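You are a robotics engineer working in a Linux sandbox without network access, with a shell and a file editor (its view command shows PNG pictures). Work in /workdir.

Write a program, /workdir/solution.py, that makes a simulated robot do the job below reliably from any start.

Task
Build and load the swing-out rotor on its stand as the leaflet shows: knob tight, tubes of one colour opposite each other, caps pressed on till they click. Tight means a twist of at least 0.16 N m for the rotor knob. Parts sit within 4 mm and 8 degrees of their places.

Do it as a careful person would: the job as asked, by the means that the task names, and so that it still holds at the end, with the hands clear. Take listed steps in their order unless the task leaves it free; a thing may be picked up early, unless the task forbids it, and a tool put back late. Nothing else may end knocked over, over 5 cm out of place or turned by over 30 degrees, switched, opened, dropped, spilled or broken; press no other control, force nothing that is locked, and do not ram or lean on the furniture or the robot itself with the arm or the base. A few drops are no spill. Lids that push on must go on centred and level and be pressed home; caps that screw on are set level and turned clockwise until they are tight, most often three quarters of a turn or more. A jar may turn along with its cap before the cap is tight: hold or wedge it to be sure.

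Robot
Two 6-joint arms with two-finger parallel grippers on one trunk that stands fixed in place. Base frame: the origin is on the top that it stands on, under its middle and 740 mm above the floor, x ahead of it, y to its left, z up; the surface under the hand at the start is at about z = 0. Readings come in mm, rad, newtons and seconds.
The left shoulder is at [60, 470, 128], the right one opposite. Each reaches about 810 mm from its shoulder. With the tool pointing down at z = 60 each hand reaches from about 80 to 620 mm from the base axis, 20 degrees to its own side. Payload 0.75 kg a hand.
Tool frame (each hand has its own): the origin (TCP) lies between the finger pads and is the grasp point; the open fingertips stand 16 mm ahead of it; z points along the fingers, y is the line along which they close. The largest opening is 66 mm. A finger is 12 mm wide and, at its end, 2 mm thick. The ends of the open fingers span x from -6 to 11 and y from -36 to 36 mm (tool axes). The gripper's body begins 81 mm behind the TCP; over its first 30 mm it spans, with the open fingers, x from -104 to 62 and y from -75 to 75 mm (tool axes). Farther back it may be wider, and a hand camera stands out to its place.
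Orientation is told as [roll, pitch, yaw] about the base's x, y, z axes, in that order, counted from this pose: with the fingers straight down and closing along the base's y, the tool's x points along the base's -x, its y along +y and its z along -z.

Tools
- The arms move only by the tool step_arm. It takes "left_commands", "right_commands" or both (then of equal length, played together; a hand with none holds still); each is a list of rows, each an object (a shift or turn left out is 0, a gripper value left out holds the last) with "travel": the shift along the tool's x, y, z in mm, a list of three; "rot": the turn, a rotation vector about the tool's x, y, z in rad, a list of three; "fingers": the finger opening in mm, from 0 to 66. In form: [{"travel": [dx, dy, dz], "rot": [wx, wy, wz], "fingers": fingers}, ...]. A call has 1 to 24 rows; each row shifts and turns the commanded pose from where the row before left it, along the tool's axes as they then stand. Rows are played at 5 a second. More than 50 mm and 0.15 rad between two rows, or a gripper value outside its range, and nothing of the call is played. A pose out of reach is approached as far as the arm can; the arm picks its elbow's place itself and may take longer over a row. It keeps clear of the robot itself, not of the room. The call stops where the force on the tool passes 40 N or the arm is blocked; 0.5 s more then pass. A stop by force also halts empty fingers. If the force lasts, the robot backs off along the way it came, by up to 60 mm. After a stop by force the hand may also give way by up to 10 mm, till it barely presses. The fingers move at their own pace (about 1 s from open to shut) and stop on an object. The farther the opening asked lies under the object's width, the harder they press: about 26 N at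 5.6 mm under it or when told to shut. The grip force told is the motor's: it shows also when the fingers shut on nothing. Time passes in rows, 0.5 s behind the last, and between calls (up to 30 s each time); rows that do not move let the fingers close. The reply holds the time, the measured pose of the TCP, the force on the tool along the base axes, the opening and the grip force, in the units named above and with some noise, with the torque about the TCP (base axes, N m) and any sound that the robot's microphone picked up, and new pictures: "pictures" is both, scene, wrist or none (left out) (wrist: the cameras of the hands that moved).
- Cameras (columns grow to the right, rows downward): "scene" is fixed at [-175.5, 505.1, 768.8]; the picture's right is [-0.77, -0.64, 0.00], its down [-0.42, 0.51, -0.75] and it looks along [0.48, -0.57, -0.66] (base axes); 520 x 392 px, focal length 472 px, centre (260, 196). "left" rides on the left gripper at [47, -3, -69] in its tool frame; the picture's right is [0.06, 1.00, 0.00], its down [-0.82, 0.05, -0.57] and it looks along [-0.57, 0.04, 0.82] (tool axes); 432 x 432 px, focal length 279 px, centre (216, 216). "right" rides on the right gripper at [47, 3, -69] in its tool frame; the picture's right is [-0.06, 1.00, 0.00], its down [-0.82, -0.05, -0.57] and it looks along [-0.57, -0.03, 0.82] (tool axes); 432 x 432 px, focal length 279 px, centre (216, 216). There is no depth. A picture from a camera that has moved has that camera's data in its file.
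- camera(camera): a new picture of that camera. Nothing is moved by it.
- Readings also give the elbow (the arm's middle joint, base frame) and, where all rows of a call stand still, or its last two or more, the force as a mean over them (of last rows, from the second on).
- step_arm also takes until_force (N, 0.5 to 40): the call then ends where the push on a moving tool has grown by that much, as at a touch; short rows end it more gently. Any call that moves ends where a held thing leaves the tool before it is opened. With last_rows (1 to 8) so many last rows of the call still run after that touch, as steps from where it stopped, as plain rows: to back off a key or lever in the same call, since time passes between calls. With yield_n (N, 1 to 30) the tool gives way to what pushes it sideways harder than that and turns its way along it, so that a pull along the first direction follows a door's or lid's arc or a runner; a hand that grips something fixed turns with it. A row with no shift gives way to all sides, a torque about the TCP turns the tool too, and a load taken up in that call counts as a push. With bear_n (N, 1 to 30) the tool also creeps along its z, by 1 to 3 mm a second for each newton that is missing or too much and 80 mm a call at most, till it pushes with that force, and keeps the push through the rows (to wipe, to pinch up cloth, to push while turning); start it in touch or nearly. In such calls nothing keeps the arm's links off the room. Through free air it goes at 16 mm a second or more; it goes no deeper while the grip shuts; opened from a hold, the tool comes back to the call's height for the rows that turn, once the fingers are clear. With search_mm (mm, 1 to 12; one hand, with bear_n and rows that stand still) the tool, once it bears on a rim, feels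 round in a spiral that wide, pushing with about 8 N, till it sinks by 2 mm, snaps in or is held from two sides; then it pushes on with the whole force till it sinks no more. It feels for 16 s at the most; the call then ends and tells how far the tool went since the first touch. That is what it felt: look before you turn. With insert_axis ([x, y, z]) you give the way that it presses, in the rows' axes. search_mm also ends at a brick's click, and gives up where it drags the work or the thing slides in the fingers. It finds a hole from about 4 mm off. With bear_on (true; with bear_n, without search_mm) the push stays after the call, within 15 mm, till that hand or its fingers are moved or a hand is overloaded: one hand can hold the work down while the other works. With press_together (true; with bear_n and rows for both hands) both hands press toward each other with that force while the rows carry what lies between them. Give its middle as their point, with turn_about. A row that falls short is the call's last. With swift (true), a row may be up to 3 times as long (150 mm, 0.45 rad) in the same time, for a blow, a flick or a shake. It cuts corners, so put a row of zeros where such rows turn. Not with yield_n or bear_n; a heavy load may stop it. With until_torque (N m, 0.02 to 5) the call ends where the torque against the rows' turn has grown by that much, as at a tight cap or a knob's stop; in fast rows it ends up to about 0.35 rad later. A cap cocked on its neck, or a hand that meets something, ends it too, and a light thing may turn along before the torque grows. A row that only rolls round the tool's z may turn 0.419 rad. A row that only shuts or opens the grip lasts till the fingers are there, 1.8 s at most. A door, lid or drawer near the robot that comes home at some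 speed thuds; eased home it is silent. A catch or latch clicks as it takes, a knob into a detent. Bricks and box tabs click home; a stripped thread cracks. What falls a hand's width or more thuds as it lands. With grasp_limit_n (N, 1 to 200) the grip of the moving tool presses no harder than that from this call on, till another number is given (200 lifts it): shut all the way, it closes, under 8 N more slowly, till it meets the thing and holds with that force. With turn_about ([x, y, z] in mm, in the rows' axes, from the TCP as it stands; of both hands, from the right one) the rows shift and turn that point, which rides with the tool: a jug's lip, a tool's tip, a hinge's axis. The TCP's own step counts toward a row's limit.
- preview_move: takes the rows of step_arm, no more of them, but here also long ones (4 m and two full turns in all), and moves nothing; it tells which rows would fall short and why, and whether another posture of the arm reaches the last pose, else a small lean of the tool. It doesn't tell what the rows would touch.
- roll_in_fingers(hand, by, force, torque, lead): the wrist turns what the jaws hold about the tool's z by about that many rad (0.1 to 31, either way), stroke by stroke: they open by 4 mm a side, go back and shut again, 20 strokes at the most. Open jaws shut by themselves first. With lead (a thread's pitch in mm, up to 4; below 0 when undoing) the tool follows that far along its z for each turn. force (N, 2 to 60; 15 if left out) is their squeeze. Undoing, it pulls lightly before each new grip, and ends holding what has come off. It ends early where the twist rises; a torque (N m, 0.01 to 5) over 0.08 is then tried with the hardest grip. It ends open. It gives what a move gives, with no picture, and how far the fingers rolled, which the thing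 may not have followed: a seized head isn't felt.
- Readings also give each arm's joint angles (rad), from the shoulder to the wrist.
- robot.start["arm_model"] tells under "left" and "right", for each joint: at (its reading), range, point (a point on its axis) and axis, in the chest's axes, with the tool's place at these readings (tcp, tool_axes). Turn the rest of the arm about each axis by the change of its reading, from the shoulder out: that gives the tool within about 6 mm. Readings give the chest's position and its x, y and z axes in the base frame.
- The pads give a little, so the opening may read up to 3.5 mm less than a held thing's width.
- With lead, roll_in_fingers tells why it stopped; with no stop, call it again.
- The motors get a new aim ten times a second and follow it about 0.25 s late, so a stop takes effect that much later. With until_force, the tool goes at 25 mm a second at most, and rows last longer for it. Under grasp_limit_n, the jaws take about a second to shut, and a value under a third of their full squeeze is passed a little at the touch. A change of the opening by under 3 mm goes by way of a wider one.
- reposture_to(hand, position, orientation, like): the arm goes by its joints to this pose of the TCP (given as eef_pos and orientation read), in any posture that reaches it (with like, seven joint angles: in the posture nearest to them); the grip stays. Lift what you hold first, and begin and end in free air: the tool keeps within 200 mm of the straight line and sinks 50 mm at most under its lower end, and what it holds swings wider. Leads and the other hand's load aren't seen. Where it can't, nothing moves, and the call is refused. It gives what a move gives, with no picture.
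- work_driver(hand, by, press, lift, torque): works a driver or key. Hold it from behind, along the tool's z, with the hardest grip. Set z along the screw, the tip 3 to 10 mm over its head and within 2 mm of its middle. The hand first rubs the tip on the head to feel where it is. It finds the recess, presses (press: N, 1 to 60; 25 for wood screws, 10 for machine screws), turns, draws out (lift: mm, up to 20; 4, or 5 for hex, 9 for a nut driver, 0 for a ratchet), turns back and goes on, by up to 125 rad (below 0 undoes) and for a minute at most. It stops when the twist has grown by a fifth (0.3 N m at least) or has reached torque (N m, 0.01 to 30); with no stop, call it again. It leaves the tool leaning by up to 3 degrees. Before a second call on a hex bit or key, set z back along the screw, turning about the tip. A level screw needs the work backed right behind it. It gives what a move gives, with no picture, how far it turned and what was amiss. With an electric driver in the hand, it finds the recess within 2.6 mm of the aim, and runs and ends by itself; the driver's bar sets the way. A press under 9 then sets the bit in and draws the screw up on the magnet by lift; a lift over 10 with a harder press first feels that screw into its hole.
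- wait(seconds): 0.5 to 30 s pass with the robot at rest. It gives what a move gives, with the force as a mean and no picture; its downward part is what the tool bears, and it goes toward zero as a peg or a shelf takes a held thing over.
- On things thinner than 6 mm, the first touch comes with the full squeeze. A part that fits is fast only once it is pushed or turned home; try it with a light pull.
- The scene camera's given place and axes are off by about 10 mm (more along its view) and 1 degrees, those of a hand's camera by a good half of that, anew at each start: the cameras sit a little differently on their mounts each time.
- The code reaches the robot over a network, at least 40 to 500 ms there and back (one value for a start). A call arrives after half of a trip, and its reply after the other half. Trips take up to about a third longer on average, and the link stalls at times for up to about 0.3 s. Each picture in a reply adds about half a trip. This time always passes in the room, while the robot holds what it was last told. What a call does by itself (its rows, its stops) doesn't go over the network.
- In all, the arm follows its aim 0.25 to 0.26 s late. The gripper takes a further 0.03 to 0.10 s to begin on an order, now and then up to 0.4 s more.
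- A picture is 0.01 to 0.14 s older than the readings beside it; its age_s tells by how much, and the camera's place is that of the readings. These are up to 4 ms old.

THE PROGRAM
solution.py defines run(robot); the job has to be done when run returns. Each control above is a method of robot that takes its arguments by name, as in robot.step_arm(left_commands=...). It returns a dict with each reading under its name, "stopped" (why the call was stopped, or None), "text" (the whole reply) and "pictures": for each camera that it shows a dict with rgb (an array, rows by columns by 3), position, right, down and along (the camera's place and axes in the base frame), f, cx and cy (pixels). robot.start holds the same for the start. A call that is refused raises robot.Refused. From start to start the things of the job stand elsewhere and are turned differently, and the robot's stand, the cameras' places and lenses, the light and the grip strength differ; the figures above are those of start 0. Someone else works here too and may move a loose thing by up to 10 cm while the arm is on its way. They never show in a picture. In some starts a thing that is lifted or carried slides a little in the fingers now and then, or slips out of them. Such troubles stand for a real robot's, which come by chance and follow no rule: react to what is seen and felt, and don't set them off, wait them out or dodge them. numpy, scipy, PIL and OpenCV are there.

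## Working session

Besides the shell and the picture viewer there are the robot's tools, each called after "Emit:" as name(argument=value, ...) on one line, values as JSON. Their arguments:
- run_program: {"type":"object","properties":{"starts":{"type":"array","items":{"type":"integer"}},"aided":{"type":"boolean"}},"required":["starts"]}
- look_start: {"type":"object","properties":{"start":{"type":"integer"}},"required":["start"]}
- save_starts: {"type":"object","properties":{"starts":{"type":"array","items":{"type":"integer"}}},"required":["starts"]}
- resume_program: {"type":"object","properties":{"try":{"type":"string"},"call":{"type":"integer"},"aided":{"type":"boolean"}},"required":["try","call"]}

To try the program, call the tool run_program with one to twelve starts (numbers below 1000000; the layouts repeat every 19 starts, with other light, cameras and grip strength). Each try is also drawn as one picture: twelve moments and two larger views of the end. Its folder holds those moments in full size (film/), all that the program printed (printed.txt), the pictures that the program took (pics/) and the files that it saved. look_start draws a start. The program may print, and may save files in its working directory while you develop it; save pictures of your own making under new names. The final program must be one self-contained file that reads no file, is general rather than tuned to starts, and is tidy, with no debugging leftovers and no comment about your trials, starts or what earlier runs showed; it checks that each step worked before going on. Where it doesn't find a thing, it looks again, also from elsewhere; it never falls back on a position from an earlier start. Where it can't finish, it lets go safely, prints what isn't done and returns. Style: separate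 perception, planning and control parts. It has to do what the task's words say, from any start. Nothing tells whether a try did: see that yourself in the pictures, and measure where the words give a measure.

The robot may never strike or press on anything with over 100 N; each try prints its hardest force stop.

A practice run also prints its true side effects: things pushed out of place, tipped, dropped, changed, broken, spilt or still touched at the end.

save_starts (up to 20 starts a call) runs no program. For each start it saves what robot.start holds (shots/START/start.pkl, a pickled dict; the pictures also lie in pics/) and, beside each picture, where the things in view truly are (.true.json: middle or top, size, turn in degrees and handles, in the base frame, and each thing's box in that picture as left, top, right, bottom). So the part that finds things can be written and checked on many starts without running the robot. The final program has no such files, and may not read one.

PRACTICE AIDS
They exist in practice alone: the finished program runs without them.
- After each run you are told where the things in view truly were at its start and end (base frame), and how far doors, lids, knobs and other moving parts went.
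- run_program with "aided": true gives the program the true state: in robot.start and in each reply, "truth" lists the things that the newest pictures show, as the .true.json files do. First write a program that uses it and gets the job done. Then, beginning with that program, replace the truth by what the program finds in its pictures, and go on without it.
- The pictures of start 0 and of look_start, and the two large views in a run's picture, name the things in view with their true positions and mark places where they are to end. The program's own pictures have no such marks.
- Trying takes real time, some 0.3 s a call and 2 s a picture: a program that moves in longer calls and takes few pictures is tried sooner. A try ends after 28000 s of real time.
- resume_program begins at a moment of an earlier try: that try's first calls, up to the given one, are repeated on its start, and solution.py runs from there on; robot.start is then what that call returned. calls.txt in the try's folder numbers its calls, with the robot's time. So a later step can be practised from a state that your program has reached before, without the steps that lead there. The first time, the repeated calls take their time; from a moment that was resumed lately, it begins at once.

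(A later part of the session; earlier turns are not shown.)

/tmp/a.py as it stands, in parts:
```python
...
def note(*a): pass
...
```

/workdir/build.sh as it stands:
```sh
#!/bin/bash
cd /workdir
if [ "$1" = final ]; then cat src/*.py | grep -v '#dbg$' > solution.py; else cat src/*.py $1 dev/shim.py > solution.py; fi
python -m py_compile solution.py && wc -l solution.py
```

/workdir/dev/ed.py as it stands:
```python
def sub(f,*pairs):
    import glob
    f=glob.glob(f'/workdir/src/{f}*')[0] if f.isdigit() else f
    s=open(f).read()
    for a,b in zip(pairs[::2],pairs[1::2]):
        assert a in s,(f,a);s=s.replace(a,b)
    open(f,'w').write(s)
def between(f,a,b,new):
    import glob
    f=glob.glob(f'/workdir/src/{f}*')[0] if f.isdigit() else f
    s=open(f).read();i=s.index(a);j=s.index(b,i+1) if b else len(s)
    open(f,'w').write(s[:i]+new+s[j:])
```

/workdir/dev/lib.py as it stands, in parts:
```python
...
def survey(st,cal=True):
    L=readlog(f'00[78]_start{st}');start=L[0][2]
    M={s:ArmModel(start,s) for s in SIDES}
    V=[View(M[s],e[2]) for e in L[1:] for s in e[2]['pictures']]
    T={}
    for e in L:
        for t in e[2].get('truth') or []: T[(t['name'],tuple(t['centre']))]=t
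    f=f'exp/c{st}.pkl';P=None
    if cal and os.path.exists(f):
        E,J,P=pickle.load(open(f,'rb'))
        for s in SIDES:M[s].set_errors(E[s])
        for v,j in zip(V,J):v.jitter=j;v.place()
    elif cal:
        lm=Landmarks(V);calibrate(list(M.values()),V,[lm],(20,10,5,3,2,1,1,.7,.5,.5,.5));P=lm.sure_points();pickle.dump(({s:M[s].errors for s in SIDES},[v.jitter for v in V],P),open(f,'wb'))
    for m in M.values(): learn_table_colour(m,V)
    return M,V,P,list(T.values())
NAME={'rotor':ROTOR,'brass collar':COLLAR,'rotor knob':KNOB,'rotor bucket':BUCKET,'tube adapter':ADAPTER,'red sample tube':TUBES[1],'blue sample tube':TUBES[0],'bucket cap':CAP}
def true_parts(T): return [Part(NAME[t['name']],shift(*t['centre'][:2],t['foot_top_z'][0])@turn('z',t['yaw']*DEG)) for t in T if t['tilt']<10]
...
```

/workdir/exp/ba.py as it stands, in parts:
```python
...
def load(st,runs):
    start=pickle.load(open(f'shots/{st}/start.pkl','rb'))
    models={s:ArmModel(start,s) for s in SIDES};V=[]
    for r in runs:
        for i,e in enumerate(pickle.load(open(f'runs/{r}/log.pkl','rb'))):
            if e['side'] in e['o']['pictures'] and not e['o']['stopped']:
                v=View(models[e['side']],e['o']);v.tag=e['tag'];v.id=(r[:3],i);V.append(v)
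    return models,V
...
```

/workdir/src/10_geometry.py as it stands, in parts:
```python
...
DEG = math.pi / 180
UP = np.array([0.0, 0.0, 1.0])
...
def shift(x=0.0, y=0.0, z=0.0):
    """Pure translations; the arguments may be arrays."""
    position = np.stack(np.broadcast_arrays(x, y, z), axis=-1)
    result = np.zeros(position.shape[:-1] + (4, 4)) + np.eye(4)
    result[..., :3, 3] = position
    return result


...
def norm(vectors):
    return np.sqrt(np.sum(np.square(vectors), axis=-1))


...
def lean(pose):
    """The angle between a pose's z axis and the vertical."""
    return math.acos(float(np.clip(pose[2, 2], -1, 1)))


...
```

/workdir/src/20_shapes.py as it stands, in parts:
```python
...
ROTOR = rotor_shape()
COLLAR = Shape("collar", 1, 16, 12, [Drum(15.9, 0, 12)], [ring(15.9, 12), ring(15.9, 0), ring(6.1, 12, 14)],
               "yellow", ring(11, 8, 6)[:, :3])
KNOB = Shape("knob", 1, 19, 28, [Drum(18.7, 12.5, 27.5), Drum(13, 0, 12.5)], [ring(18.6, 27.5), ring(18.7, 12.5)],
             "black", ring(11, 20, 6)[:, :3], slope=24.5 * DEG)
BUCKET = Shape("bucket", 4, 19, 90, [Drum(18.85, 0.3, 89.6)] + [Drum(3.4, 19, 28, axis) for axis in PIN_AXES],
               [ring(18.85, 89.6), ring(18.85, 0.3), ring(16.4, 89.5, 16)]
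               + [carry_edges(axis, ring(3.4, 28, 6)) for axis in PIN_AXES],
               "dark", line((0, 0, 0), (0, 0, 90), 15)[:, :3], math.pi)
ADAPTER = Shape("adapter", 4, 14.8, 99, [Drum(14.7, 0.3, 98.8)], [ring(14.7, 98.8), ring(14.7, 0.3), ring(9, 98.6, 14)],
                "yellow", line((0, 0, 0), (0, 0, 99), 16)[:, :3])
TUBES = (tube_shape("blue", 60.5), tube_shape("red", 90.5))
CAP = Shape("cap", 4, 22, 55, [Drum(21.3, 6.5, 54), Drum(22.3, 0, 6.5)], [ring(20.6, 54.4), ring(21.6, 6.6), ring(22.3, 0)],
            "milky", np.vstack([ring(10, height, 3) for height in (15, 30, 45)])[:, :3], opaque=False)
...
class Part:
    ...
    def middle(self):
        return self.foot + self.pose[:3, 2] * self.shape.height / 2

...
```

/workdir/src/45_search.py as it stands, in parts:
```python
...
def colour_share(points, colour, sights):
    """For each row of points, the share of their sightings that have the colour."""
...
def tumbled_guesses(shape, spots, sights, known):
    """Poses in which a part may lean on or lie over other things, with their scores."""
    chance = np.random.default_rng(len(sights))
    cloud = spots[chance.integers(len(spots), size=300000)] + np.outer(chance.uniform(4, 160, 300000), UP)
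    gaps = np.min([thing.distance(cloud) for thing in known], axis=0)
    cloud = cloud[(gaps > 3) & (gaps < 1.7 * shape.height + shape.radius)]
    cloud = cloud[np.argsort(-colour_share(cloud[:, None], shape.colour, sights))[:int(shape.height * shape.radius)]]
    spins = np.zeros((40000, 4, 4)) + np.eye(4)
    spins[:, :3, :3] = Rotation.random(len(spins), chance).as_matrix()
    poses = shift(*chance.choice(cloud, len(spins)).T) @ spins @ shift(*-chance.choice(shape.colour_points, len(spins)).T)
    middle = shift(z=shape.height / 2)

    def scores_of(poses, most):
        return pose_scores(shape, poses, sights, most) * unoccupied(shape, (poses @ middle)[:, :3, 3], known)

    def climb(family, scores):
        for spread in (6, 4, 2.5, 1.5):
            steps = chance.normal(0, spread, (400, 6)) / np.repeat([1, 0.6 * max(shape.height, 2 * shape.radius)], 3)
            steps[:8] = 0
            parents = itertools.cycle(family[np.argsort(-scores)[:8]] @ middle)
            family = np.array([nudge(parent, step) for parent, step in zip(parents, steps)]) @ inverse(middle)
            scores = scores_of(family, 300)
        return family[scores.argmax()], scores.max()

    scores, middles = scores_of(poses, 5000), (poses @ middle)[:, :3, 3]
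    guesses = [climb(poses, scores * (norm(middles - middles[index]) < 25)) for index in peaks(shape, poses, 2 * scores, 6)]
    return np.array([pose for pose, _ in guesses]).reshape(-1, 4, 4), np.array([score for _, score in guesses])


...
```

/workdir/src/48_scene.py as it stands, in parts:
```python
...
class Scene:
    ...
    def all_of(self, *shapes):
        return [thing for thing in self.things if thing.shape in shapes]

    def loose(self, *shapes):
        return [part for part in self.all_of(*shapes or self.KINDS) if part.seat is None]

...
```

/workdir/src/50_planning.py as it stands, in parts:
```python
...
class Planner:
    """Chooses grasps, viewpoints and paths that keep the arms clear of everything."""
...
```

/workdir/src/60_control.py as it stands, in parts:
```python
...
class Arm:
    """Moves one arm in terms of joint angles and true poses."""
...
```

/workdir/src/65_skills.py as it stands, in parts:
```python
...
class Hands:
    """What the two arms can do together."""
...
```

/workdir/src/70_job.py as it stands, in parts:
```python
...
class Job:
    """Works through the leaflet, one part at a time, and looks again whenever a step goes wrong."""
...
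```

View /workdir/v/m.jpg

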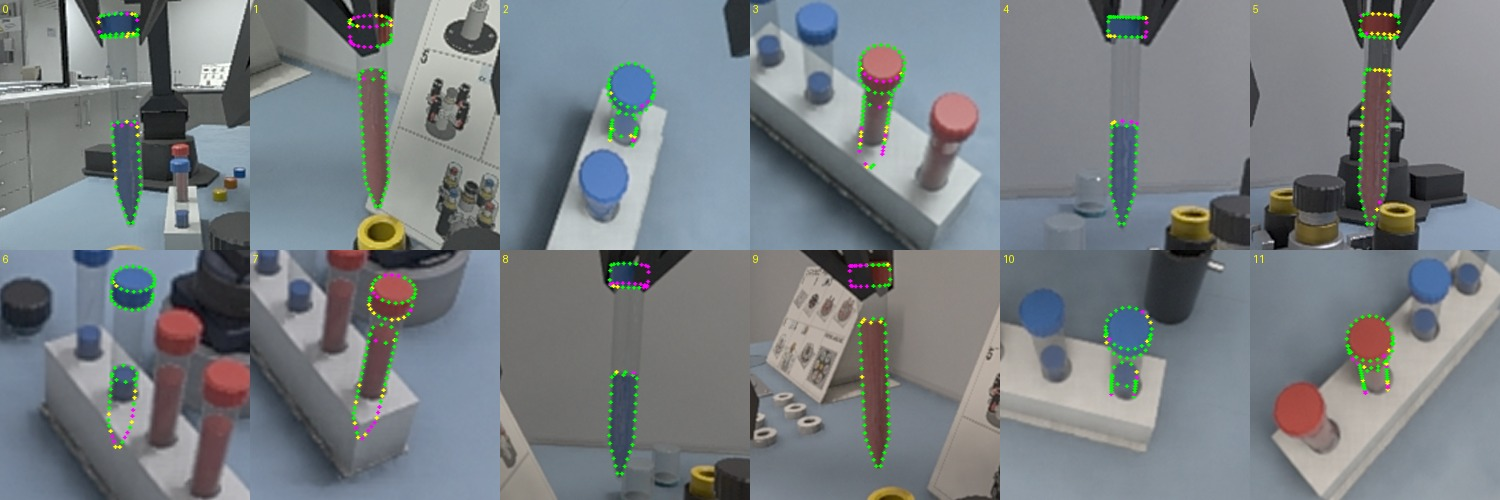

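```bash
cd /workdir && export OMP_NUM_THREADS=1; cat > /tmp/e5.py <<'EOF'
exec(open('/workdir/dev/ed.py').read())
sub('45','''    cloud = cloud[np.argsort(-colour_share(cloud[:, None], shape.colour, sights))[:int(shape.height * shape.radius)]]
    spins = np.zeros((40000, 4, 4)) + np.eye(4)
    spins[:, :3, :3] = Rotation.random(len(spins), chance).as_matrix()
    poses = shift(*chance.choice(cloud, len(spins)).T) @ spins @ shift(*-chance.choice(shape.colour_points, len(spins)).T)
''','''    weights = colour_share(cloud[:, None], shape.colour, sights) ** 8 + 1e-9
    poses = shift(*chance.choice(cloud, 40000, p=weights / weights.sum()).T)
    poses[:, :3, :3] = Rotation.from_quat(chance.normal(size=(len(poses), 4))).as_matrix()
    poses = poses @ shift(*-chance.choice(shape.colour_points, len(poses)).T)
''')
EOF
python /tmp/e5.py; cat > dev/drops.py <<'EOF'

# ---- deliberate drops (development only) ----
_NAME={'rotor':ROTOR,'brass collar':COLLAR,'rotor knob':KNOB,'rotor bucket':BUCKET,'tube adapter':ADAPTER,'red sample tube':TUBES[1],'blue sample tube':TUBES[0],'bucket cap':CAP}
_D=dict(rng=None,left=None,truth={},noway=0,dropped=[])
DROP_P=0.3
_grasp=Hands.grasp
def _grasp2(s,way):
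    _D['left']=None;_grasp(s,way)
    if _D['rng'] is None: _D['rng']=np.random.default_rng(int(way.arm.robot.start['pictures']['scene']['rgb'].sum()))
    if way.part.seat is None and _D['rng'].random()<DROP_P and way.part.posture=='upright': _D['left']=int(_D['rng'].integers(2,28))
Hands.grasp=_grasp2
_step=Arm._step
def _step2(s,rows,**o):
    if s.load and s.load.seat is None and _D['left'] is not None:
        k=_D['left'];_D['left']-=len(rows)
        if k<len(rows):
            rows=[dict(r) for r in rows[:k+3]];rows[k]['fingers']=min(s.opening+9,66.);rows=(rows+[s.STILL]*3)[:24];_D['left']=None;note('NB drop',s.load.shape.name)
    try: _step(s,rows,**o)
    finally:
        if s.reply['pictures']:
            for t in s.reply.get('truth') or []: _D['truth'][(t['name'],*np.round(np.array(t['centre'])/6))]=t
Arm._step=_step2
_stock=Job.take_stock
def _stock2(s):
    _D['truth']={};_stock(s);T=[t for t in _D['truth'].values() if t['name'] in _NAME];out=[]
    for t in T:
        P=[p for p in s.scene.all_of(_NAME[t['name']]) if norm(p.middle-t['centre'])<7]
        bad=not P or abs(lean(P[0].pose)/DEG-t['tilt'])>12 and t['name']!='brass collar'
        if bad or t['tilt']>8: out.append(('MISS ' if bad else 'ok ')+f"{_NAME[t['name']].name[:3]}{[int(x) for x in t['centre']]}t{t['tilt']}".replace(' ',''))
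    out+=[f'PHANTOM {p.shape.name} {p.middle.round()}' for p in s.scene.loose() if T and not any(norm(p.middle-t['centre'])<7 for t in T)]
    for o in out: note('NB',o)
Job.take_stock=_stock2
_next=Job.next_transfer
def _next2(s):
    try: return _next(s)
    except NoWay as e: print('GIVE UP',e);return None
Job.next_transfer=_next2
_work=Job.work
def _work2(s): s.MOST_TROUBLES=16;s.MOST_STEPS=100;_work(s)
Job.work=_work2
EOF
./build.sh dev/drops.py
```

```text
2601 solution.py
```

Emit:
run_program(starts=[57,58,59,60,61,62,63,64,65,66], aided=true)

```text
start 57: the program ran to its end; ended at 1742 s after 787 calls; force stops 0; side effects: none; picture: runs/019_start57/film.png
truly, at the start (base frame, mm): rotor middle [372.0, 229.0, 19.0], turned 86.0 degrees; brass collar middle [151.0, -215.0, 6.0], turned 15.0 degrees; rotor bucket middle [272.0, -359.0, 45.0], turned 0.0 degrees; tube adapter middle [559.0, -451.0, 50.0], turned 54.0 degrees; red sample tube middle [181.0, 251.0, 65.0], turned -69.0 degrees; rotor bucket middle [163.0, -43.0, 45.0], turned -141.0 degrees; tube adapter middle [380.0, -382.0, 50.0], turned -120.0 degrees; blue sample tube middle [211.0, 173.0, 65.0], turned -69.0 degrees; rotor bucket middle [418.0, -154.0, 45.0], turned -180.0 degrees; tube adapter middle [172.0, -347.0, 50.0], turned 158.0 degrees; red sample tube middle [196.0, 212.0, 65.0], turned -69.0 degrees; rotor bucket middle [332.0, -473.0, 45.0], turned 156.0 degrees; tube adapter middle [345.0, -298.0, 50.0], turned 108.0 degrees; blue sample tube middle [226.0, 133.0, 65.0], turned -69.0 degrees; rotor knob middle [237.0, -104.0, 14.0], turned -175.0 degrees; bucket cap middle [294.0, -175.0, 28.0], turned 21.0 degrees
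truly, at the end (base frame, mm): rotor middle [347.0, -90.0, 95.0], turned 1.0 degrees; brass collar middle [347.0, -90.0, 120.0], turned -6.0 degrees; rotor bucket middle [348.0, -163.0, 65.0], turned 90.0 degrees; tube adapter middle [559.0, -451.0, 50.0], turned 54.0 degrees; red sample tube middle [181.0, 251.0, 65.0], turned -69.0 degrees; rotor bucket middle [348.0, -19.0, 65.0], turned 91.0 degrees; tube adapter middle [380.0, -382.0, 50.0], turned -120.0 degrees; blue sample tube middle [211.0, 173.0, 65.0], turned -69.0 degrees; rotor bucket middle [275.0, -91.0, 65.0], turned 1.0 degrees; tube adapter middle [172.0, -347.0, 50.0], turned 158.0 degrees; red sample tube middle [196.0, 212.0, 65.0], turned -69.0 degrees; rotor bucket middle [430.0, -133.0, 19.0], turned 176.0 degrees; tube adapter middle [345.0, -298.0, 50.0], turned 108.0 degrees; blue sample tube middle [226.0, 133.0, 65.0], turned -69.0 degrees; rotor knob middle [347.0, -90.0, 140.0], turned 36.0 degrees; bucket cap middle [256.0, -249.0, 28.0], turned 47.0 degrees

start 58: the program ran to its end; ended at 3871 s after 1914 calls; force stops 0; side effects: none; picture: runs/019_start58/film.png
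truly, at the start (base frame, mm): rotor middle [352.0, 187.0, 19.0], turned -91.0 degrees; brass collar middle [293.0, -294.0, 6.0], turned -20.0 degrees; rotor bucket middle [327.0, -227.0, 45.0], turned 92.0 degrees; tube adapter middle [314.0, -387.0, 50.0], turned -141.0 degrees; red sample tube middle [137.0, 208.0, 65.0], turned -64.0 degrees; rotor bucket middle [159.0, -66.0, 45.0], turned -64.0 degrees; tube adapter middle [435.0, -71.0, 50.0], turned -81.0 degrees; blue sample tube middle [174.0, 133.0, 65.0], turned -64.0 degrees; rotor bucket middle [242.0, -53.0, 45.0], turned -151.0 degrees; tube adapter middle [378.0, -305.0, 50.0], turned -171.0 degrees; red sample tube middle [156.0, 171.0, 65.0], turned -64.0 degrees; rotor bucket middle [398.0, 26.0, 45.0], turned 143.0 degrees; tube adapter middle [246.0, -179.0, 50.0], turned -95.0 degrees; blue sample tube middle [193.0, 95.0, 65.0], turned -64.0 degrees; rotor knob middle [75.0, -185.0, 14.0], turned 54.0 degrees; bucket cap middle [240.0, -384.0, 28.0], turned -180.0 degrees
truly, at the end (base frame, mm): rotor middle [347.0, -90.0, 95.0], turned 0.0 degrees; brass collar middle [347.0, -90.0, 120.0], turned 83.0 degrees; rotor bucket middle [346.0, -18.0, 65.0], turned -90.0 degrees; tube adapter middle [421.0, -89.0, 74.0], turned 27.0 degrees; red sample tube middle [345.0, -16.0, 90.0], turned -123.0 degrees; rotor bucket middle [275.0, -89.0, 65.0], turned -179.0 degrees; tube adapter middle [346.0, -17.0, 74.0], turned 98.0 degrees; blue sample tube middle [274.0, -87.0, 90.0], turned -170.0 degrees; rotor bucket middle [420.0, -89.0, 65.0], turned 0.0 degrees; tube adapter middle [347.0, -162.0, 74.0], turned 90.0 degrees; red sample tube middle [293.0, 137.0, 9.0], turned -66.0 degrees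; rotor bucket middle [346.0, -162.0, 65.0], turned 90.0 degrees; tube adapter middle [275.0, -88.0, 74.0], turned -88.0 degrees; blue sample tube middle [421.0, -89.0, 90.0], turned 174.0 degrees; rotor knob middle [347.0, -90.0, 140.0], turned -69.0 degrees; bucket cap middle [240.0, -384.0, 28.0], turned -180.0 degrees

start 59: the program ran to its end; ended at 4066 s after 1938 calls; force stops 0; side effects: none; picture: runs/019_start59/film.png
truly, at the start (base frame, mm): rotor middle [413.0, 145.0, 19.0], turned -89.0 degrees; brass collar middle [288.0, -139.0, 6.0], turned -64.0 degrees; rotor bucket middle [230.0, -35.0, 45.0], turned 60.0 degrees; tube adapter middle [169.0, -313.0, 50.0], turned 90.0 degrees; red sample tube middle [200.0, 236.0, 65.0], turned -74.0 degrees; rotor bucket middle [362.0, -171.0, 45.0], turned 9.0 degrees; tube adapter middle [221.0, -113.0, 50.0], turned 51.0 degrees; blue sample tube middle [224.0, 155.0, 65.0], turned -74.0 degrees; rotor bucket middle [249.0, -221.0, 45.0], turned -113.0 degrees; tube adapter middle [429.0, -14.0, 50.0], turned 117.0 degrees; red sample tube middle [212.0, 195.0, 65.0], turned -74.0 degrees; rotor bucket middle [440.0, -500.0, 45.0], turned -122.0 degrees; tube adapter middle [512.0, -461.0, 50.0], turned -132.0 degrees; blue sample tube middle [235.0, 114.0, 65.0], turned -74.0 degrees; rotor knob middle [471.0, -127.0, 14.0], turned 99.0 degrees; bucket cap middle [428.0, -380.0, 28.0], turned 26.0 degrees
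truly, at the end (base frame, mm): rotor middle [397.0, -90.0, 95.0], turned -1.0 degrees; brass collar middle [397.0, -89.0, 120.0], turned 23.0 degrees; rotor bucket middle [469.0, -92.0, 65.0], turned 179.0 degrees; tube adapter middle [400.0, -18.0, 74.0], turned -57.0 degrees; red sample tube middle [400.0, -19.0, 90.0], turned -62.0 degrees; rotor bucket middle [397.0, -161.0, 65.0], turned 89.0 degrees; tube adapter middle [326.0, -88.0, 74.0], turned -68.0 degrees; blue sample tube middle [470.0, -93.0, 90.0], turned -162.0 degrees; rotor bucket middle [326.0, -88.0, 65.0], turned -2.0 degrees; tube adapter middle [396.0, -162.0, 74.0], turned 85.0 degrees; red sample tube middle [230.0, 61.0, 9.0], turned 130.0 degrees; rotor bucket middle [400.0, -18.0, 65.0], turned -91.0 degrees; tube adapter middle [470.0, -93.0, 74.0], turned 33.0 degrees; blue sample tube middle [326.0, -89.0, 90.0], turned -72.0 degrees; rotor knob middle [397.0, -90.0, 140.0], turned -15.0 degrees; bucket cap middle [428.0, -380.0, 28.0], turned 26.0 degrees

start 60: the program ran to its end; ended at 5563 s after 2073 calls; force stops 1, the hardest at 40 N; side effects: rotor tube block tipped; picture: runs/019_start60/film.png
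truly, at the start (base frame, mm): rotor middle [416.0, 113.0, 19.0], turned 174.0 degrees; brass collar middle [163.0, -44.0, 6.0], turned -115.0 degrees; rotor bucket middle [318.0, -574.0, 45.0], turned -46.0 degrees; tube adapter middle [357.0, -215.0, 50.0], turned 84.0 degrees; red sample tube middle [218.0, 162.0, 65.0], turned -109.0 degrees; rotor bucket middle [105.0, -259.0, 45.0], turned 1.0 degrees; tube adapter middle [486.0, -322.0, 50.0], turned -64.0 degrees; blue sample tube middle [191.0, 83.0, 65.0], turned -109.0 degrees; rotor bucket middle [447.0, -74.0, 45.0], turned 141.0 degrees; tube adapter middle [472.0, -205.0, 50.0], turned 160.0 degrees; red sample tube middle [204.0, 123.0, 65.0], turned -109.0 degrees; rotor bucket middle [258.0, -167.0, 45.0], turned 102.0 degrees; tube adapter middle [399.0, -298.0, 50.0], turned -19.0 degrees; blue sample tube middle [177.0, 43.0, 65.0], turned -109.0 degrees; rotor knob middle [173.0, -177.0, 14.0], turned -54.0 degrees; bucket cap middle [292.0, -386.0, 28.0], turned 136.0 degrees
truly, at the end (base frame, mm): rotor middle [397.0, -140.0, 95.0], turned 92.0 degrees; brass collar middle [397.0, -140.0, 120.0], turned 114.0 degrees; rotor bucket middle [469.0, -138.0, 65.0], turned -178.0 degrees; tube adapter middle [468.0, -137.0, 74.0], turned 88.0 degrees; red sample tube middle [361.0, 170.0, 9.0], turned 152.0 degrees; rotor bucket middle [326.0, -143.0, 65.0], turned 2.0 degrees; tube adapter middle [395.0, -69.0, 74.0], turned 130.0 degrees; blue sample tube middle [299.0, 54.0, 16.0], turned -107.0 degrees; rotor bucket middle [395.0, -68.0, 65.0], turned -88.0 degrees; tube adapter middle [398.0, -212.0, 74.0], turned -17.0 degrees; red sample tube middle [178.0, -112.0, 9.0], turned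 31.0 degrees; rotor bucket middle [398.0, -212.0, 65.0], turned 91.0 degrees; tube adapter middle [325.0, -143.0, 74.0], turned 105.0 degrees; blue sample tube middle [63.0, -148.0, 9.0], turned 90.0 degrees; rotor knob middle [397.0, -140.0, 140.0], turned 82.0 degrees; bucket cap middle [292.0, -386.0, 28.0], turned 136.0 degrees

start 61: the program ran to its end; ended at 3245 s after 1429 calls; force stops 1, the hardest at 40 N; side effects: none; picture: runs/019_start61/film.png
truly, at the start (base frame, mm): rotor middle [311.0, 126.0, 19.0], turned -111.0 degrees; rotor bucket middle [235.0, -376.0, 45.0], turned 79.0 degrees; tube adapter middle [329.0, -499.0, 50.0], turned 144.0 degrees; red sample tube middle [105.0, 129.0, 65.0], turned -88.0 degrees; rotor bucket middle [199.0, -181.0, 19.0], turned 180.0 degrees; tube adapter middle [511.0, -480.0, 50.0], turned 23.0 degrees; blue sample tube middle [108.0, 45.0, 65.0], turned -88.0 degrees; rotor bucket middle [126.0, -183.0, 45.0], turned -83.0 degrees; tube adapter middle [255.0, -446.0, 50.0], turned -97.0 degrees; red sample tube middle [106.0, 87.0, 65.0], turned -88.0 degrees; rotor bucket middle [225.0, -56.0, 45.0], turned 128.0 degrees; tube adapter middle [372.0, -69.0, 50.0], turned 174.0 degrees; blue sample tube middle [109.0, 3.0, 65.0], turned -88.0 degrees; rotor knob middle [104.0, -105.0, 14.0], turned -47.0 degrees; bucket cap middle [251.0, -214.0, 28.0], turned 71.0 degrees; bucket cap middle [369.0, -281.0, 28.0], turned 132.0 degrees
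truly, at the end (base frame, mm): rotor middle [297.0, -140.0, 95.0], turned -180.0 degrees; brass collar middle [297.0, -140.0, 120.0], turned 100.0 degrees; rotor bucket middle [224.0, -141.0, 65.0], turned -180.0 degrees; tube adapter middle [369.0, -140.0, 74.0], turned 70.0 degrees; red sample tube middle [297.0, -213.0, 90.0], turned -144.0 degrees; rotor bucket middle [297.0, -211.0, 65.0], turned -90.0 degrees; tube adapter middle [297.0, -212.0, 74.0], turned -153.0 degrees; blue sample tube middle [368.0, -139.0, 90.0], turned -11.0 degrees; rotor bucket middle [369.0, -139.0, 65.0], turned 0.0 degrees; tube adapter middle [224.0, -141.0, 74.0], turned -155.0 degrees; red sample tube middle [295.0, -69.0, 90.0], turned 138.0 degrees; rotor bucket middle [297.0, -68.0, 65.0], turned 89.0 degrees; tube adapter middle [296.0, -68.0, 74.0], turned 145.0 degrees; blue sample tube middle [224.0, -142.0, 90.0], turned 64.0 degrees; rotor knob middle [297.0, -140.0, 140.0], turned -161.0 degrees; bucket cap middle [369.0, -139.0, 130.0], turned -169.0 degrees

start 62: the program ran to its end; ended at 4217 s after 1975 calls; force stops 1, the hardest at 40 N; side effects: none; picture: runs/019_start62/film.png
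truly, at the start (base frame, mm): rotor middle [350.0, 176.0, 19.0], turned 83.0 degrees; brass collar middle [132.0, -323.0, 6.0], turned -74.0 degrees; rotor bucket middle [382.0, -253.0, 45.0], turned -30.0 degrees; tube adapter middle [216.0, -54.0, 50.0], turned 23.0 degrees; red sample tube middle [136.0, 146.0, 65.0], turned -59.0 degrees; rotor bucket middle [196.0, -143.0, 45.0], turned 96.0 degrees; tube adapter middle [615.0, -384.0, 50.0], turned 15.0 degrees; blue sample tube middle [179.0, 74.0, 65.0], turned -59.0 degrees; rotor bucket middle [410.0, -349.0, 45.0], turned -85.0 degrees; tube adapter middle [63.0, -274.0, 50.0], turned 126.0 degrees; red sample tube middle [158.0, 110.0, 65.0], turned -59.0 degrees; rotor bucket middle [359.0, 3.0, 45.0], turned 105.0 degrees; tube adapter middle [497.0, -363.0, 50.0], turned 98.0 degrees; blue sample tube middle [201.0, 38.0, 65.0], turned -59.0 degrees; rotor knob middle [334.0, -361.0, 14.0], turned -71.0 degrees; bucket cap middle [204.0, -345.0, 28.0], turned -96.0 degrees
truly, at the end (base frame, mm): rotor middle [347.0, -90.0, 95.0], turned -179.0 degrees; brass collar middle [347.0, -90.0, 120.0], turned 176.0 degrees; rotor bucket middle [419.0, -90.0, 65.0], turned 1.0 degrees; tube adapter middle [275.0, -91.0, 74.0], turned -152.0 degrees; red sample tube middle [347.0, -16.0, 90.0], turned 45.0 degrees; rotor bucket middle [347.0, -162.0, 65.0], turned 90.0 degrees; tube adapter middle [418.0, -90.0, 74.0], turned -35.0 degrees; blue sample tube middle [417.0, -89.0, 90.0], turned -89.0 degrees; rotor bucket middle [275.0, -91.0, 65.0], turned 0.0 degrees; tube adapter middle [347.0, -16.0, 74.0], turned -131.0 degrees; red sample tube middle [346.0, -162.0, 90.0], turned -92.0 degrees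; rotor bucket middle [347.0, -17.0, 65.0], turned -89.0 degrees; tube adapter middle [347.0, -162.0, 74.0], turned 96.0 degrees; blue sample tube middle [274.0, -91.0, 90.0], turned -69.0 degrees; rotor knob middle [347.0, -90.0, 140.0], turned -157.0 degrees; bucket cap middle [531.0, -454.0, 22.0], turned 108.0 degrees

start 63: the program did not end by itself; ended at 1058 s after 438 calls; force stops 0; side effects: none; picture: runs/019_start63/film.png
truly, at the start (base frame, mm): rotor middle [406.0, 133.0, 19.0], turned 92.0 degrees; brass collar middle [384.0, -398.0, 6.0], turned -62.0 degrees; rotor bucket middle [142.0, -136.0, 45.0], turned 50.0 degrees; tube adapter middle [211.0, -552.0, 50.0], turned -6.0 degrees; red sample tube middle [216.0, 147.0, 65.0], turned -128.0 degrees; rotor bucket middle [372.0, -61.0, 45.0], turned -134.0 degrees; tube adapter middle [162.0, -224.0, 50.0], turned 107.0 degrees; blue sample tube middle [165.0, 81.0, 65.0], turned -128.0 degrees; rotor bucket middle [423.0, -219.0, 45.0], turned -96.0 degrees; tube adapter middle [305.0, -27.0, 50.0], turned -7.0 degrees; red sample tube middle [191.0, 114.0, 65.0], turned -128.0 degrees; rotor bucket middle [249.0, -207.0, 45.0], turned 172.0 degrees; tube adapter middle [370.0, -472.0, 50.0], turned -137.0 degrees; blue sample tube middle [139.0, 48.0, 65.0], turned -128.0 degrees; rotor knob middle [451.0, -321.0, 14.0], turned -173.0 degrees; bucket cap middle [610.0, -402.0, 28.0], turned -75.0 degrees
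truly, at the end (base frame, mm): rotor middle [303.0, 98.0, 22.0], turned 27.0 degrees; brass collar middle [384.0, -398.0, 6.0], turned -62.0 degrees; rotor bucket middle [142.0, -136.0, 45.0], turned 50.0 degrees; tube adapter middle [211.0, -552.0, 50.0], turned -6.0 degrees; red sample tube middle [203.0, 156.0, 65.0], turned -111.0 degrees; rotor bucket middle [109.0, -53.0, 45.0], turned 8.0 degrees; tube adapter middle [162.0, -224.0, 50.0], turned 107.0 degrees; blue sample tube middle [159.0, 81.0, 65.0], turned -119.0 degrees; rotor bucket middle [311.0, -335.0, 45.0], turned 1.0 degrees; tube adapter middle [236.0, 70.0, 15.0], turned -34.0 degrees; red sample tube middle [184.0, 118.0, 65.0], turned -106.0 degrees; rotor bucket middle [248.0, -208.0, 45.0], turned 172.0 degrees; tube adapter middle [370.0, -472.0, 50.0], turned -137.0 degrees; blue sample tube middle [132.0, 48.0, 65.0], turned -125.0 degrees; rotor knob middle [451.0, -321.0, 14.0], turned -173.0 degrees; bucket cap middle [610.0, -402.0, 28.0], turned -75.0 degrees
 lean 89 right tilt 60 cost 4.96 to (110.0 -52.0 0.0)
[305 681s]  refit (-1.1 0.2 1.0 -0.1 0.7 0.0) 0.84 104
[305 689s]  others []
[308 692s]  at grasp (-0.7 0.2 0.6 -0.0 -0.3 -0.0)
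[309 693s]  closed 37.20 32.90 (-1.7 0.3 -0.1 0.1 0.0 0.3)
[314 706s]   held (-0.3 0.5 -0.9 2.6 -0.3 -0.9) 0.76 164 37.20
[315 706s]   moved 16.00 (-0.7 -0.4 -0.7 0.1 0.5 0.1) F [2.4, -2.6, 1.2]
[316 707s]   moved -1.50 (0.7 0.9 2.1 0.4 -0.3 0.2) F [-0.5, -0.5, 5.0]
[321 712s]  PUT (0.4 0.4 0.3 0.0 -0.0 -1.0) 0.77
[321 713s] TAKE rotor (408.2 133.2 18.8) lean 0 right tilt 40 cost 3.56 to (398.1 -140.4 76.2)
[326 727s]  refit (-0.3 -0.4 0.6 0.0 0.0 -0.0) 0.77 185
[326 735s]  others []
[329 741s]  at grasp (-1.6 0.0 0.7 -0.1 0.1 -0.0)
[330 741s]  closed 38.20 33.10 (-0.5 0.1 1.1 -0.2 -0.0 -0.1)
[331 745s] NB drop rotor
[332 747s] TROUBLE the rotor slipped out of the fingers
Trouble: the rotor slipped out of the fingers
[412 824s] gone adapter (306.3 -26.7 49.6) 0.16 592
[412 853s] gone rotor (399.5 -132.3 184.6) 0.25 1732
[412 853s] gone blue tube (166.2 81.5 64.1) 0.41 326
[412 854s] gone blue tube (140.5 48.3 64.4) 0.36 295
[412 854s] gone red tube (218.1 148.1 63.8) 0.38 440
[412 861s]   seat stand (-0.1 0.0 -0.1 -0.0 -0.0 0.4) 0.78 1203
[412 864s]  SETTLE rotor (-0.1 -0.2 -0.2) 0.45 0.21 1913
[412 1043s] missing ['adapter', 'rotor'] [('adapter', 237, 71, 19, 100, (0.57), (0.36)), ('adapter', 236, 73, 14, 92, (0.51), (0.34)), ('adapter', 225, 52, 15, 91, (0.48), (0.31))]
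[420 1105s]   seat stand (0.0 0.0 -0.1 -0.0 -0.0 0.1) 0.79 1202
[420 1109s]  SETTLE rotor (0.1 -0.2 -0.4) 0.47 0.21 1915
[420 1302s] missing ['adapter', 'rotor'] [('rotor', 509, -19, 30, 126, (0.42), (0.4)), ('rotor', 727, -485, 27, 38, (0.41), (0.39)), ('adapter', 241, 70, 27, 108, (0.48), (0.36))]
[426 1354s]   seat stand (0.0 0.0 -0.0 -0.0 -0.0 0.1) 0.79 1202
[426 1356s]  SETTLE rotor (0.1 -0.2 -0.4) 0.52 0.21 1915
[426 1549s] missing ['adapter', 'rotor'] [('rotor', 722, -386, 32, 38, (0.47), (0.44)), ('adapter', 241, 71, 29, 108, (0.51), (0.38)), ('adapter', 240, 76, 15, 90, (0.5), (0.31))]
[432 1599s]   seat stand (-0.0 0.0 -0.0 -0.0 -0.0 0.0) 0.79 1202
[432 1601s]  SETTLE rotor (0.1 -0.2 -0.4) 0.55 0.21 1914
[432 1766s] missing ['adapter', 'rotor'] [('rotor', 725, -504, 29, 37, (0.4), (0.38)), ('rotor', 531, 353, 160, 68, (0.41), (0.37)), ('adapter', 243, 72, 26, 107, (0.47), (0.33))]
[438 1813s]   seat stand (0.0 0.0 -0.0 -0.0 -0.0 0.0) 0.79 1202
[438 1815s]  SETTLE rotor (0.1 -0.2 -0.4) 0.55 0.21 1914

start 64: the program ran to its end; ended at 4118 s after 1765 calls; force stops 0; side effects: none; picture: runs/019_start64/film.png
truly, at the start (base frame, mm): rotor middle [431.0, 236.0, 19.0], turned 95.0 degrees; brass collar middle [334.0, -6.0, 6.0], turned 40.0 degrees; rotor bucket middle [142.0, -167.0, 45.0], turned -123.0 degrees; tube adapter middle [224.0, -232.0, 50.0], turned 33.0 degrees; red sample tube middle [208.0, 242.0, 65.0], turned -60.0 degrees; rotor bucket middle [217.0, 42.0, 45.0], turned -34.0 degrees; tube adapter middle [395.0, -244.0, 50.0], turned -138.0 degrees; blue sample tube middle [250.0, 169.0, 65.0], turned -60.0 degrees; rotor bucket middle [271.0, -99.0, 45.0], turned -74.0 degrees; tube adapter middle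 [350.0, -164.0, 50.0], turned -28.0 degrees; red sample tube middle [229.0, 206.0, 65.0], turned -60.0 degrees; rotor bucket middle [232.0, -169.0, 45.0], turned 97.0 degrees; tube adapter middle [318.0, -321.0, 50.0], turned 163.0 degrees; blue sample tube middle [271.0, 133.0, 65.0], turned -60.0 degrees; rotor knob middle [407.0, 25.0, 14.0], turned 123.0 degrees; bucket cap middle [291.0, -463.0, 28.0], turned 21.0 degrees
truly, at the end (base frame, mm): rotor middle [347.0, -90.0, 95.0], turned -178.0 degrees; rotor bucket middle [419.0, -86.0, 65.0], turned -178.0 degrees; tube adapter middle [275.0, -93.0, 74.0], turned -74.0 degrees; red sample tube middle [208.0, 242.0, 65.0], turned -60.0 degrees; rotor bucket middle [345.0, -18.0, 65.0], turned -88.0 degrees; tube adapter middle [345.0, -17.0, 74.0], turned -137.0 degrees; blue sample tube middle [250.0, 169.0, 65.0], turned -60.0 degrees; rotor bucket middle [275.0, -94.0, 65.0], turned 1.0 degrees; tube adapter middle [420.0, -86.0, 74.0], turned 51.0 degrees; red sample tube middle [229.0, 206.0, 65.0], turned -60.0 degrees; rotor bucket middle [349.0, -163.0, 65.0], turned 92.0 degrees; tube adapter middle [355.0, -324.0, 14.0], turned -149.0 degrees; blue sample tube middle [271.0, 133.0, 65.0], turned -60.0 degrees; rotor knob middle [347.0, -90.0, 140.0], turned -161.0 degrees; bucket cap middle [291.0, -463.0, 28.0], turned 21.0 degrees; bucket cap middle [207.0, -309.0, 28.0], turned 128.0 degrees

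start 65: the program ran to its end; ended at 1730 s after 620 calls; force stops 0; side effects: none; picture: runs/019_start65/film.png
truly, at the start (base frame, mm): rotor middle [289.0, 91.0, 19.0], turned 84.0 degrees; brass collar middle [226.0, -40.0, 6.0], turned -3.0 degrees; rotor bucket middle [374.0, -89.0, 45.0], turned -108.0 degrees; tube adapter middle [242.0, -288.0, 50.0], turned 25.0 degrees; red sample tube middle [48.0, 194.0, 65.0], turned -55.0 degrees; rotor bucket middle [115.0, -24.0, 45.0], turned 96.0 degrees; tube adapter middle [236.0, -409.0, 50.0], turned -151.0 degrees; blue sample tube middle [96.0, 125.0, 65.0], turned -55.0 degrees; rotor bucket middle [120.0, -267.0, 45.0], turned -129.0 degrees; tube adapter middle [218.0, -201.0, 50.0], turned 13.0 degrees; red sample tube middle [72.0, 160.0, 65.0], turned -55.0 degrees; rotor bucket middle [329.0, -299.0, 45.0], turned 31.0 degrees; tube adapter middle [230.0, -487.0, 50.0], turned -125.0 degrees; blue sample tube middle [120.0, 91.0, 65.0], turned -55.0 degrees; bucket cap middle [478.0, -347.0, 28.0], turned 156.0 degrees; bucket cap middle [340.0, -379.0, 28.0], turned 76.0 degrees
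truly, at the end (base frame, mm): rotor middle [297.0, -90.0, 95.0], turned 1.0 degrees; brass collar middle [297.0, -90.0, 120.0], turned 56.0 degrees; rotor bucket middle [522.0, -454.0, 19.0], turned -89.0 degrees; tube adapter middle [242.0, -288.0, 50.0], turned 25.0 degrees; red sample tube middle [48.0, 194.0, 65.0], turned -55.0 degrees; rotor bucket middle [115.0, -24.0, 45.0], turned 96.0 degrees; tube adapter middle [236.0, -409.0, 50.0], turned -151.0 degrees; blue sample tube middle [96.0, 125.0, 65.0], turned -55.0 degrees; rotor bucket middle [120.0, -267.0, 45.0], turned -129.0 degrees; tube adapter middle [218.0, -202.0, 50.0], turned 8.0 degrees; red sample tube middle [72.0, 160.0, 65.0], turned -55.0 degrees; rotor bucket middle [329.0, -299.0, 45.0], turned 31.0 degrees; tube adapter middle [230.0, -487.0, 50.0], turned -125.0 degrees; blue sample tube middle [120.0, 91.0, 65.0], turned -55.0 degrees; bucket cap middle [478.0, -347.0, 28.0], turned 156.0 degrees; bucket cap middle [340.0, -379.0, 28.0], turned 76.0 degrees

start 66: the program ran to its end; ended at 2003 s after 980 calls; force stops 0; side effects: none; picture: runs/019_start66/film.png
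truly, at the start (base frame, mm): rotor middle [372.0, 141.0, 19.0], turned -5.0 degrees; brass collar middle [246.0, -101.0, 6.0], turned -109.0 degrees; rotor bucket middle [544.0, -528.0, 45.0], turned -70.0 degrees; tube adapter middle [267.0, -515.0, 50.0], turned -10.0 degrees; red sample tube middle [191.0, 116.0, 65.0], turned -114.0 degrees; rotor bucket middle [339.0, -28.0, 45.0], turned 31.0 degrees; tube adapter middle [68.0, -291.0, 50.0], turned -19.0 degrees; blue sample tube middle [157.0, 39.0, 65.0], turned -114.0 degrees; rotor bucket middle [335.0, -198.0, 45.0], turned 22.0 degrees; tube adapter middle [175.0, -354.0, 14.0], turned 104.0 degrees; red sample tube middle [174.0, 78.0, 65.0], turned -114.0 degrees; rotor bucket middle [371.0, -367.0, 45.0], turned -96.0 degrees; tube adapter middle [182.0, -413.0, 50.0], turned -144.0 degrees; blue sample tube middle [140.0, 1.0, 65.0], turned -114.0 degrees; rotor knob middle [454.0, -67.0, 14.0], turned -106.0 degrees; bucket cap middle [416.0, -536.0, 28.0], turned 56.0 degrees
truly, at the end (base frame, mm): rotor middle [397.0, -140.0, 95.0], turned -90.0 degrees; brass collar middle [397.0, -140.0, 120.0], turned -34.0 degrees; rotor bucket middle [397.0, -213.0, 65.0], turned 90.0 degrees; tube adapter middle [324.0, -143.0, 74.0], turned 169.0 degrees; red sample tube middle [393.0, -69.0, 90.0], turned 170.0 degrees; rotor bucket middle [469.0, -139.0, 65.0], turned 0.0 degrees; tube adapter middle [468.0, -139.0, 74.0], turned 114.0 degrees; blue sample tube middle [466.0, -139.0, 90.0], turned 153.0 degrees; rotor bucket middle [324.0, -142.0, 65.0], turned 0.0 degrees; tube adapter middle [394.0, -69.0, 74.0], turned 0.0 degrees; red sample tube middle [396.0, -213.0, 90.0], turned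 122.0 degrees; rotor bucket middle [395.0, -69.0, 65.0], turned 90.0 degrees; tube adapter middle [396.0, -213.0, 74.0], turned 139.0 degrees; blue sample tube middle [324.0, -143.0, 90.0], turned -143.0 degrees; rotor knob middle [397.0, -140.0, 140.0], turned 7.0 degrees; bucket cap middle [397.0, -213.0, 130.0], turned 175.0 degrees
```

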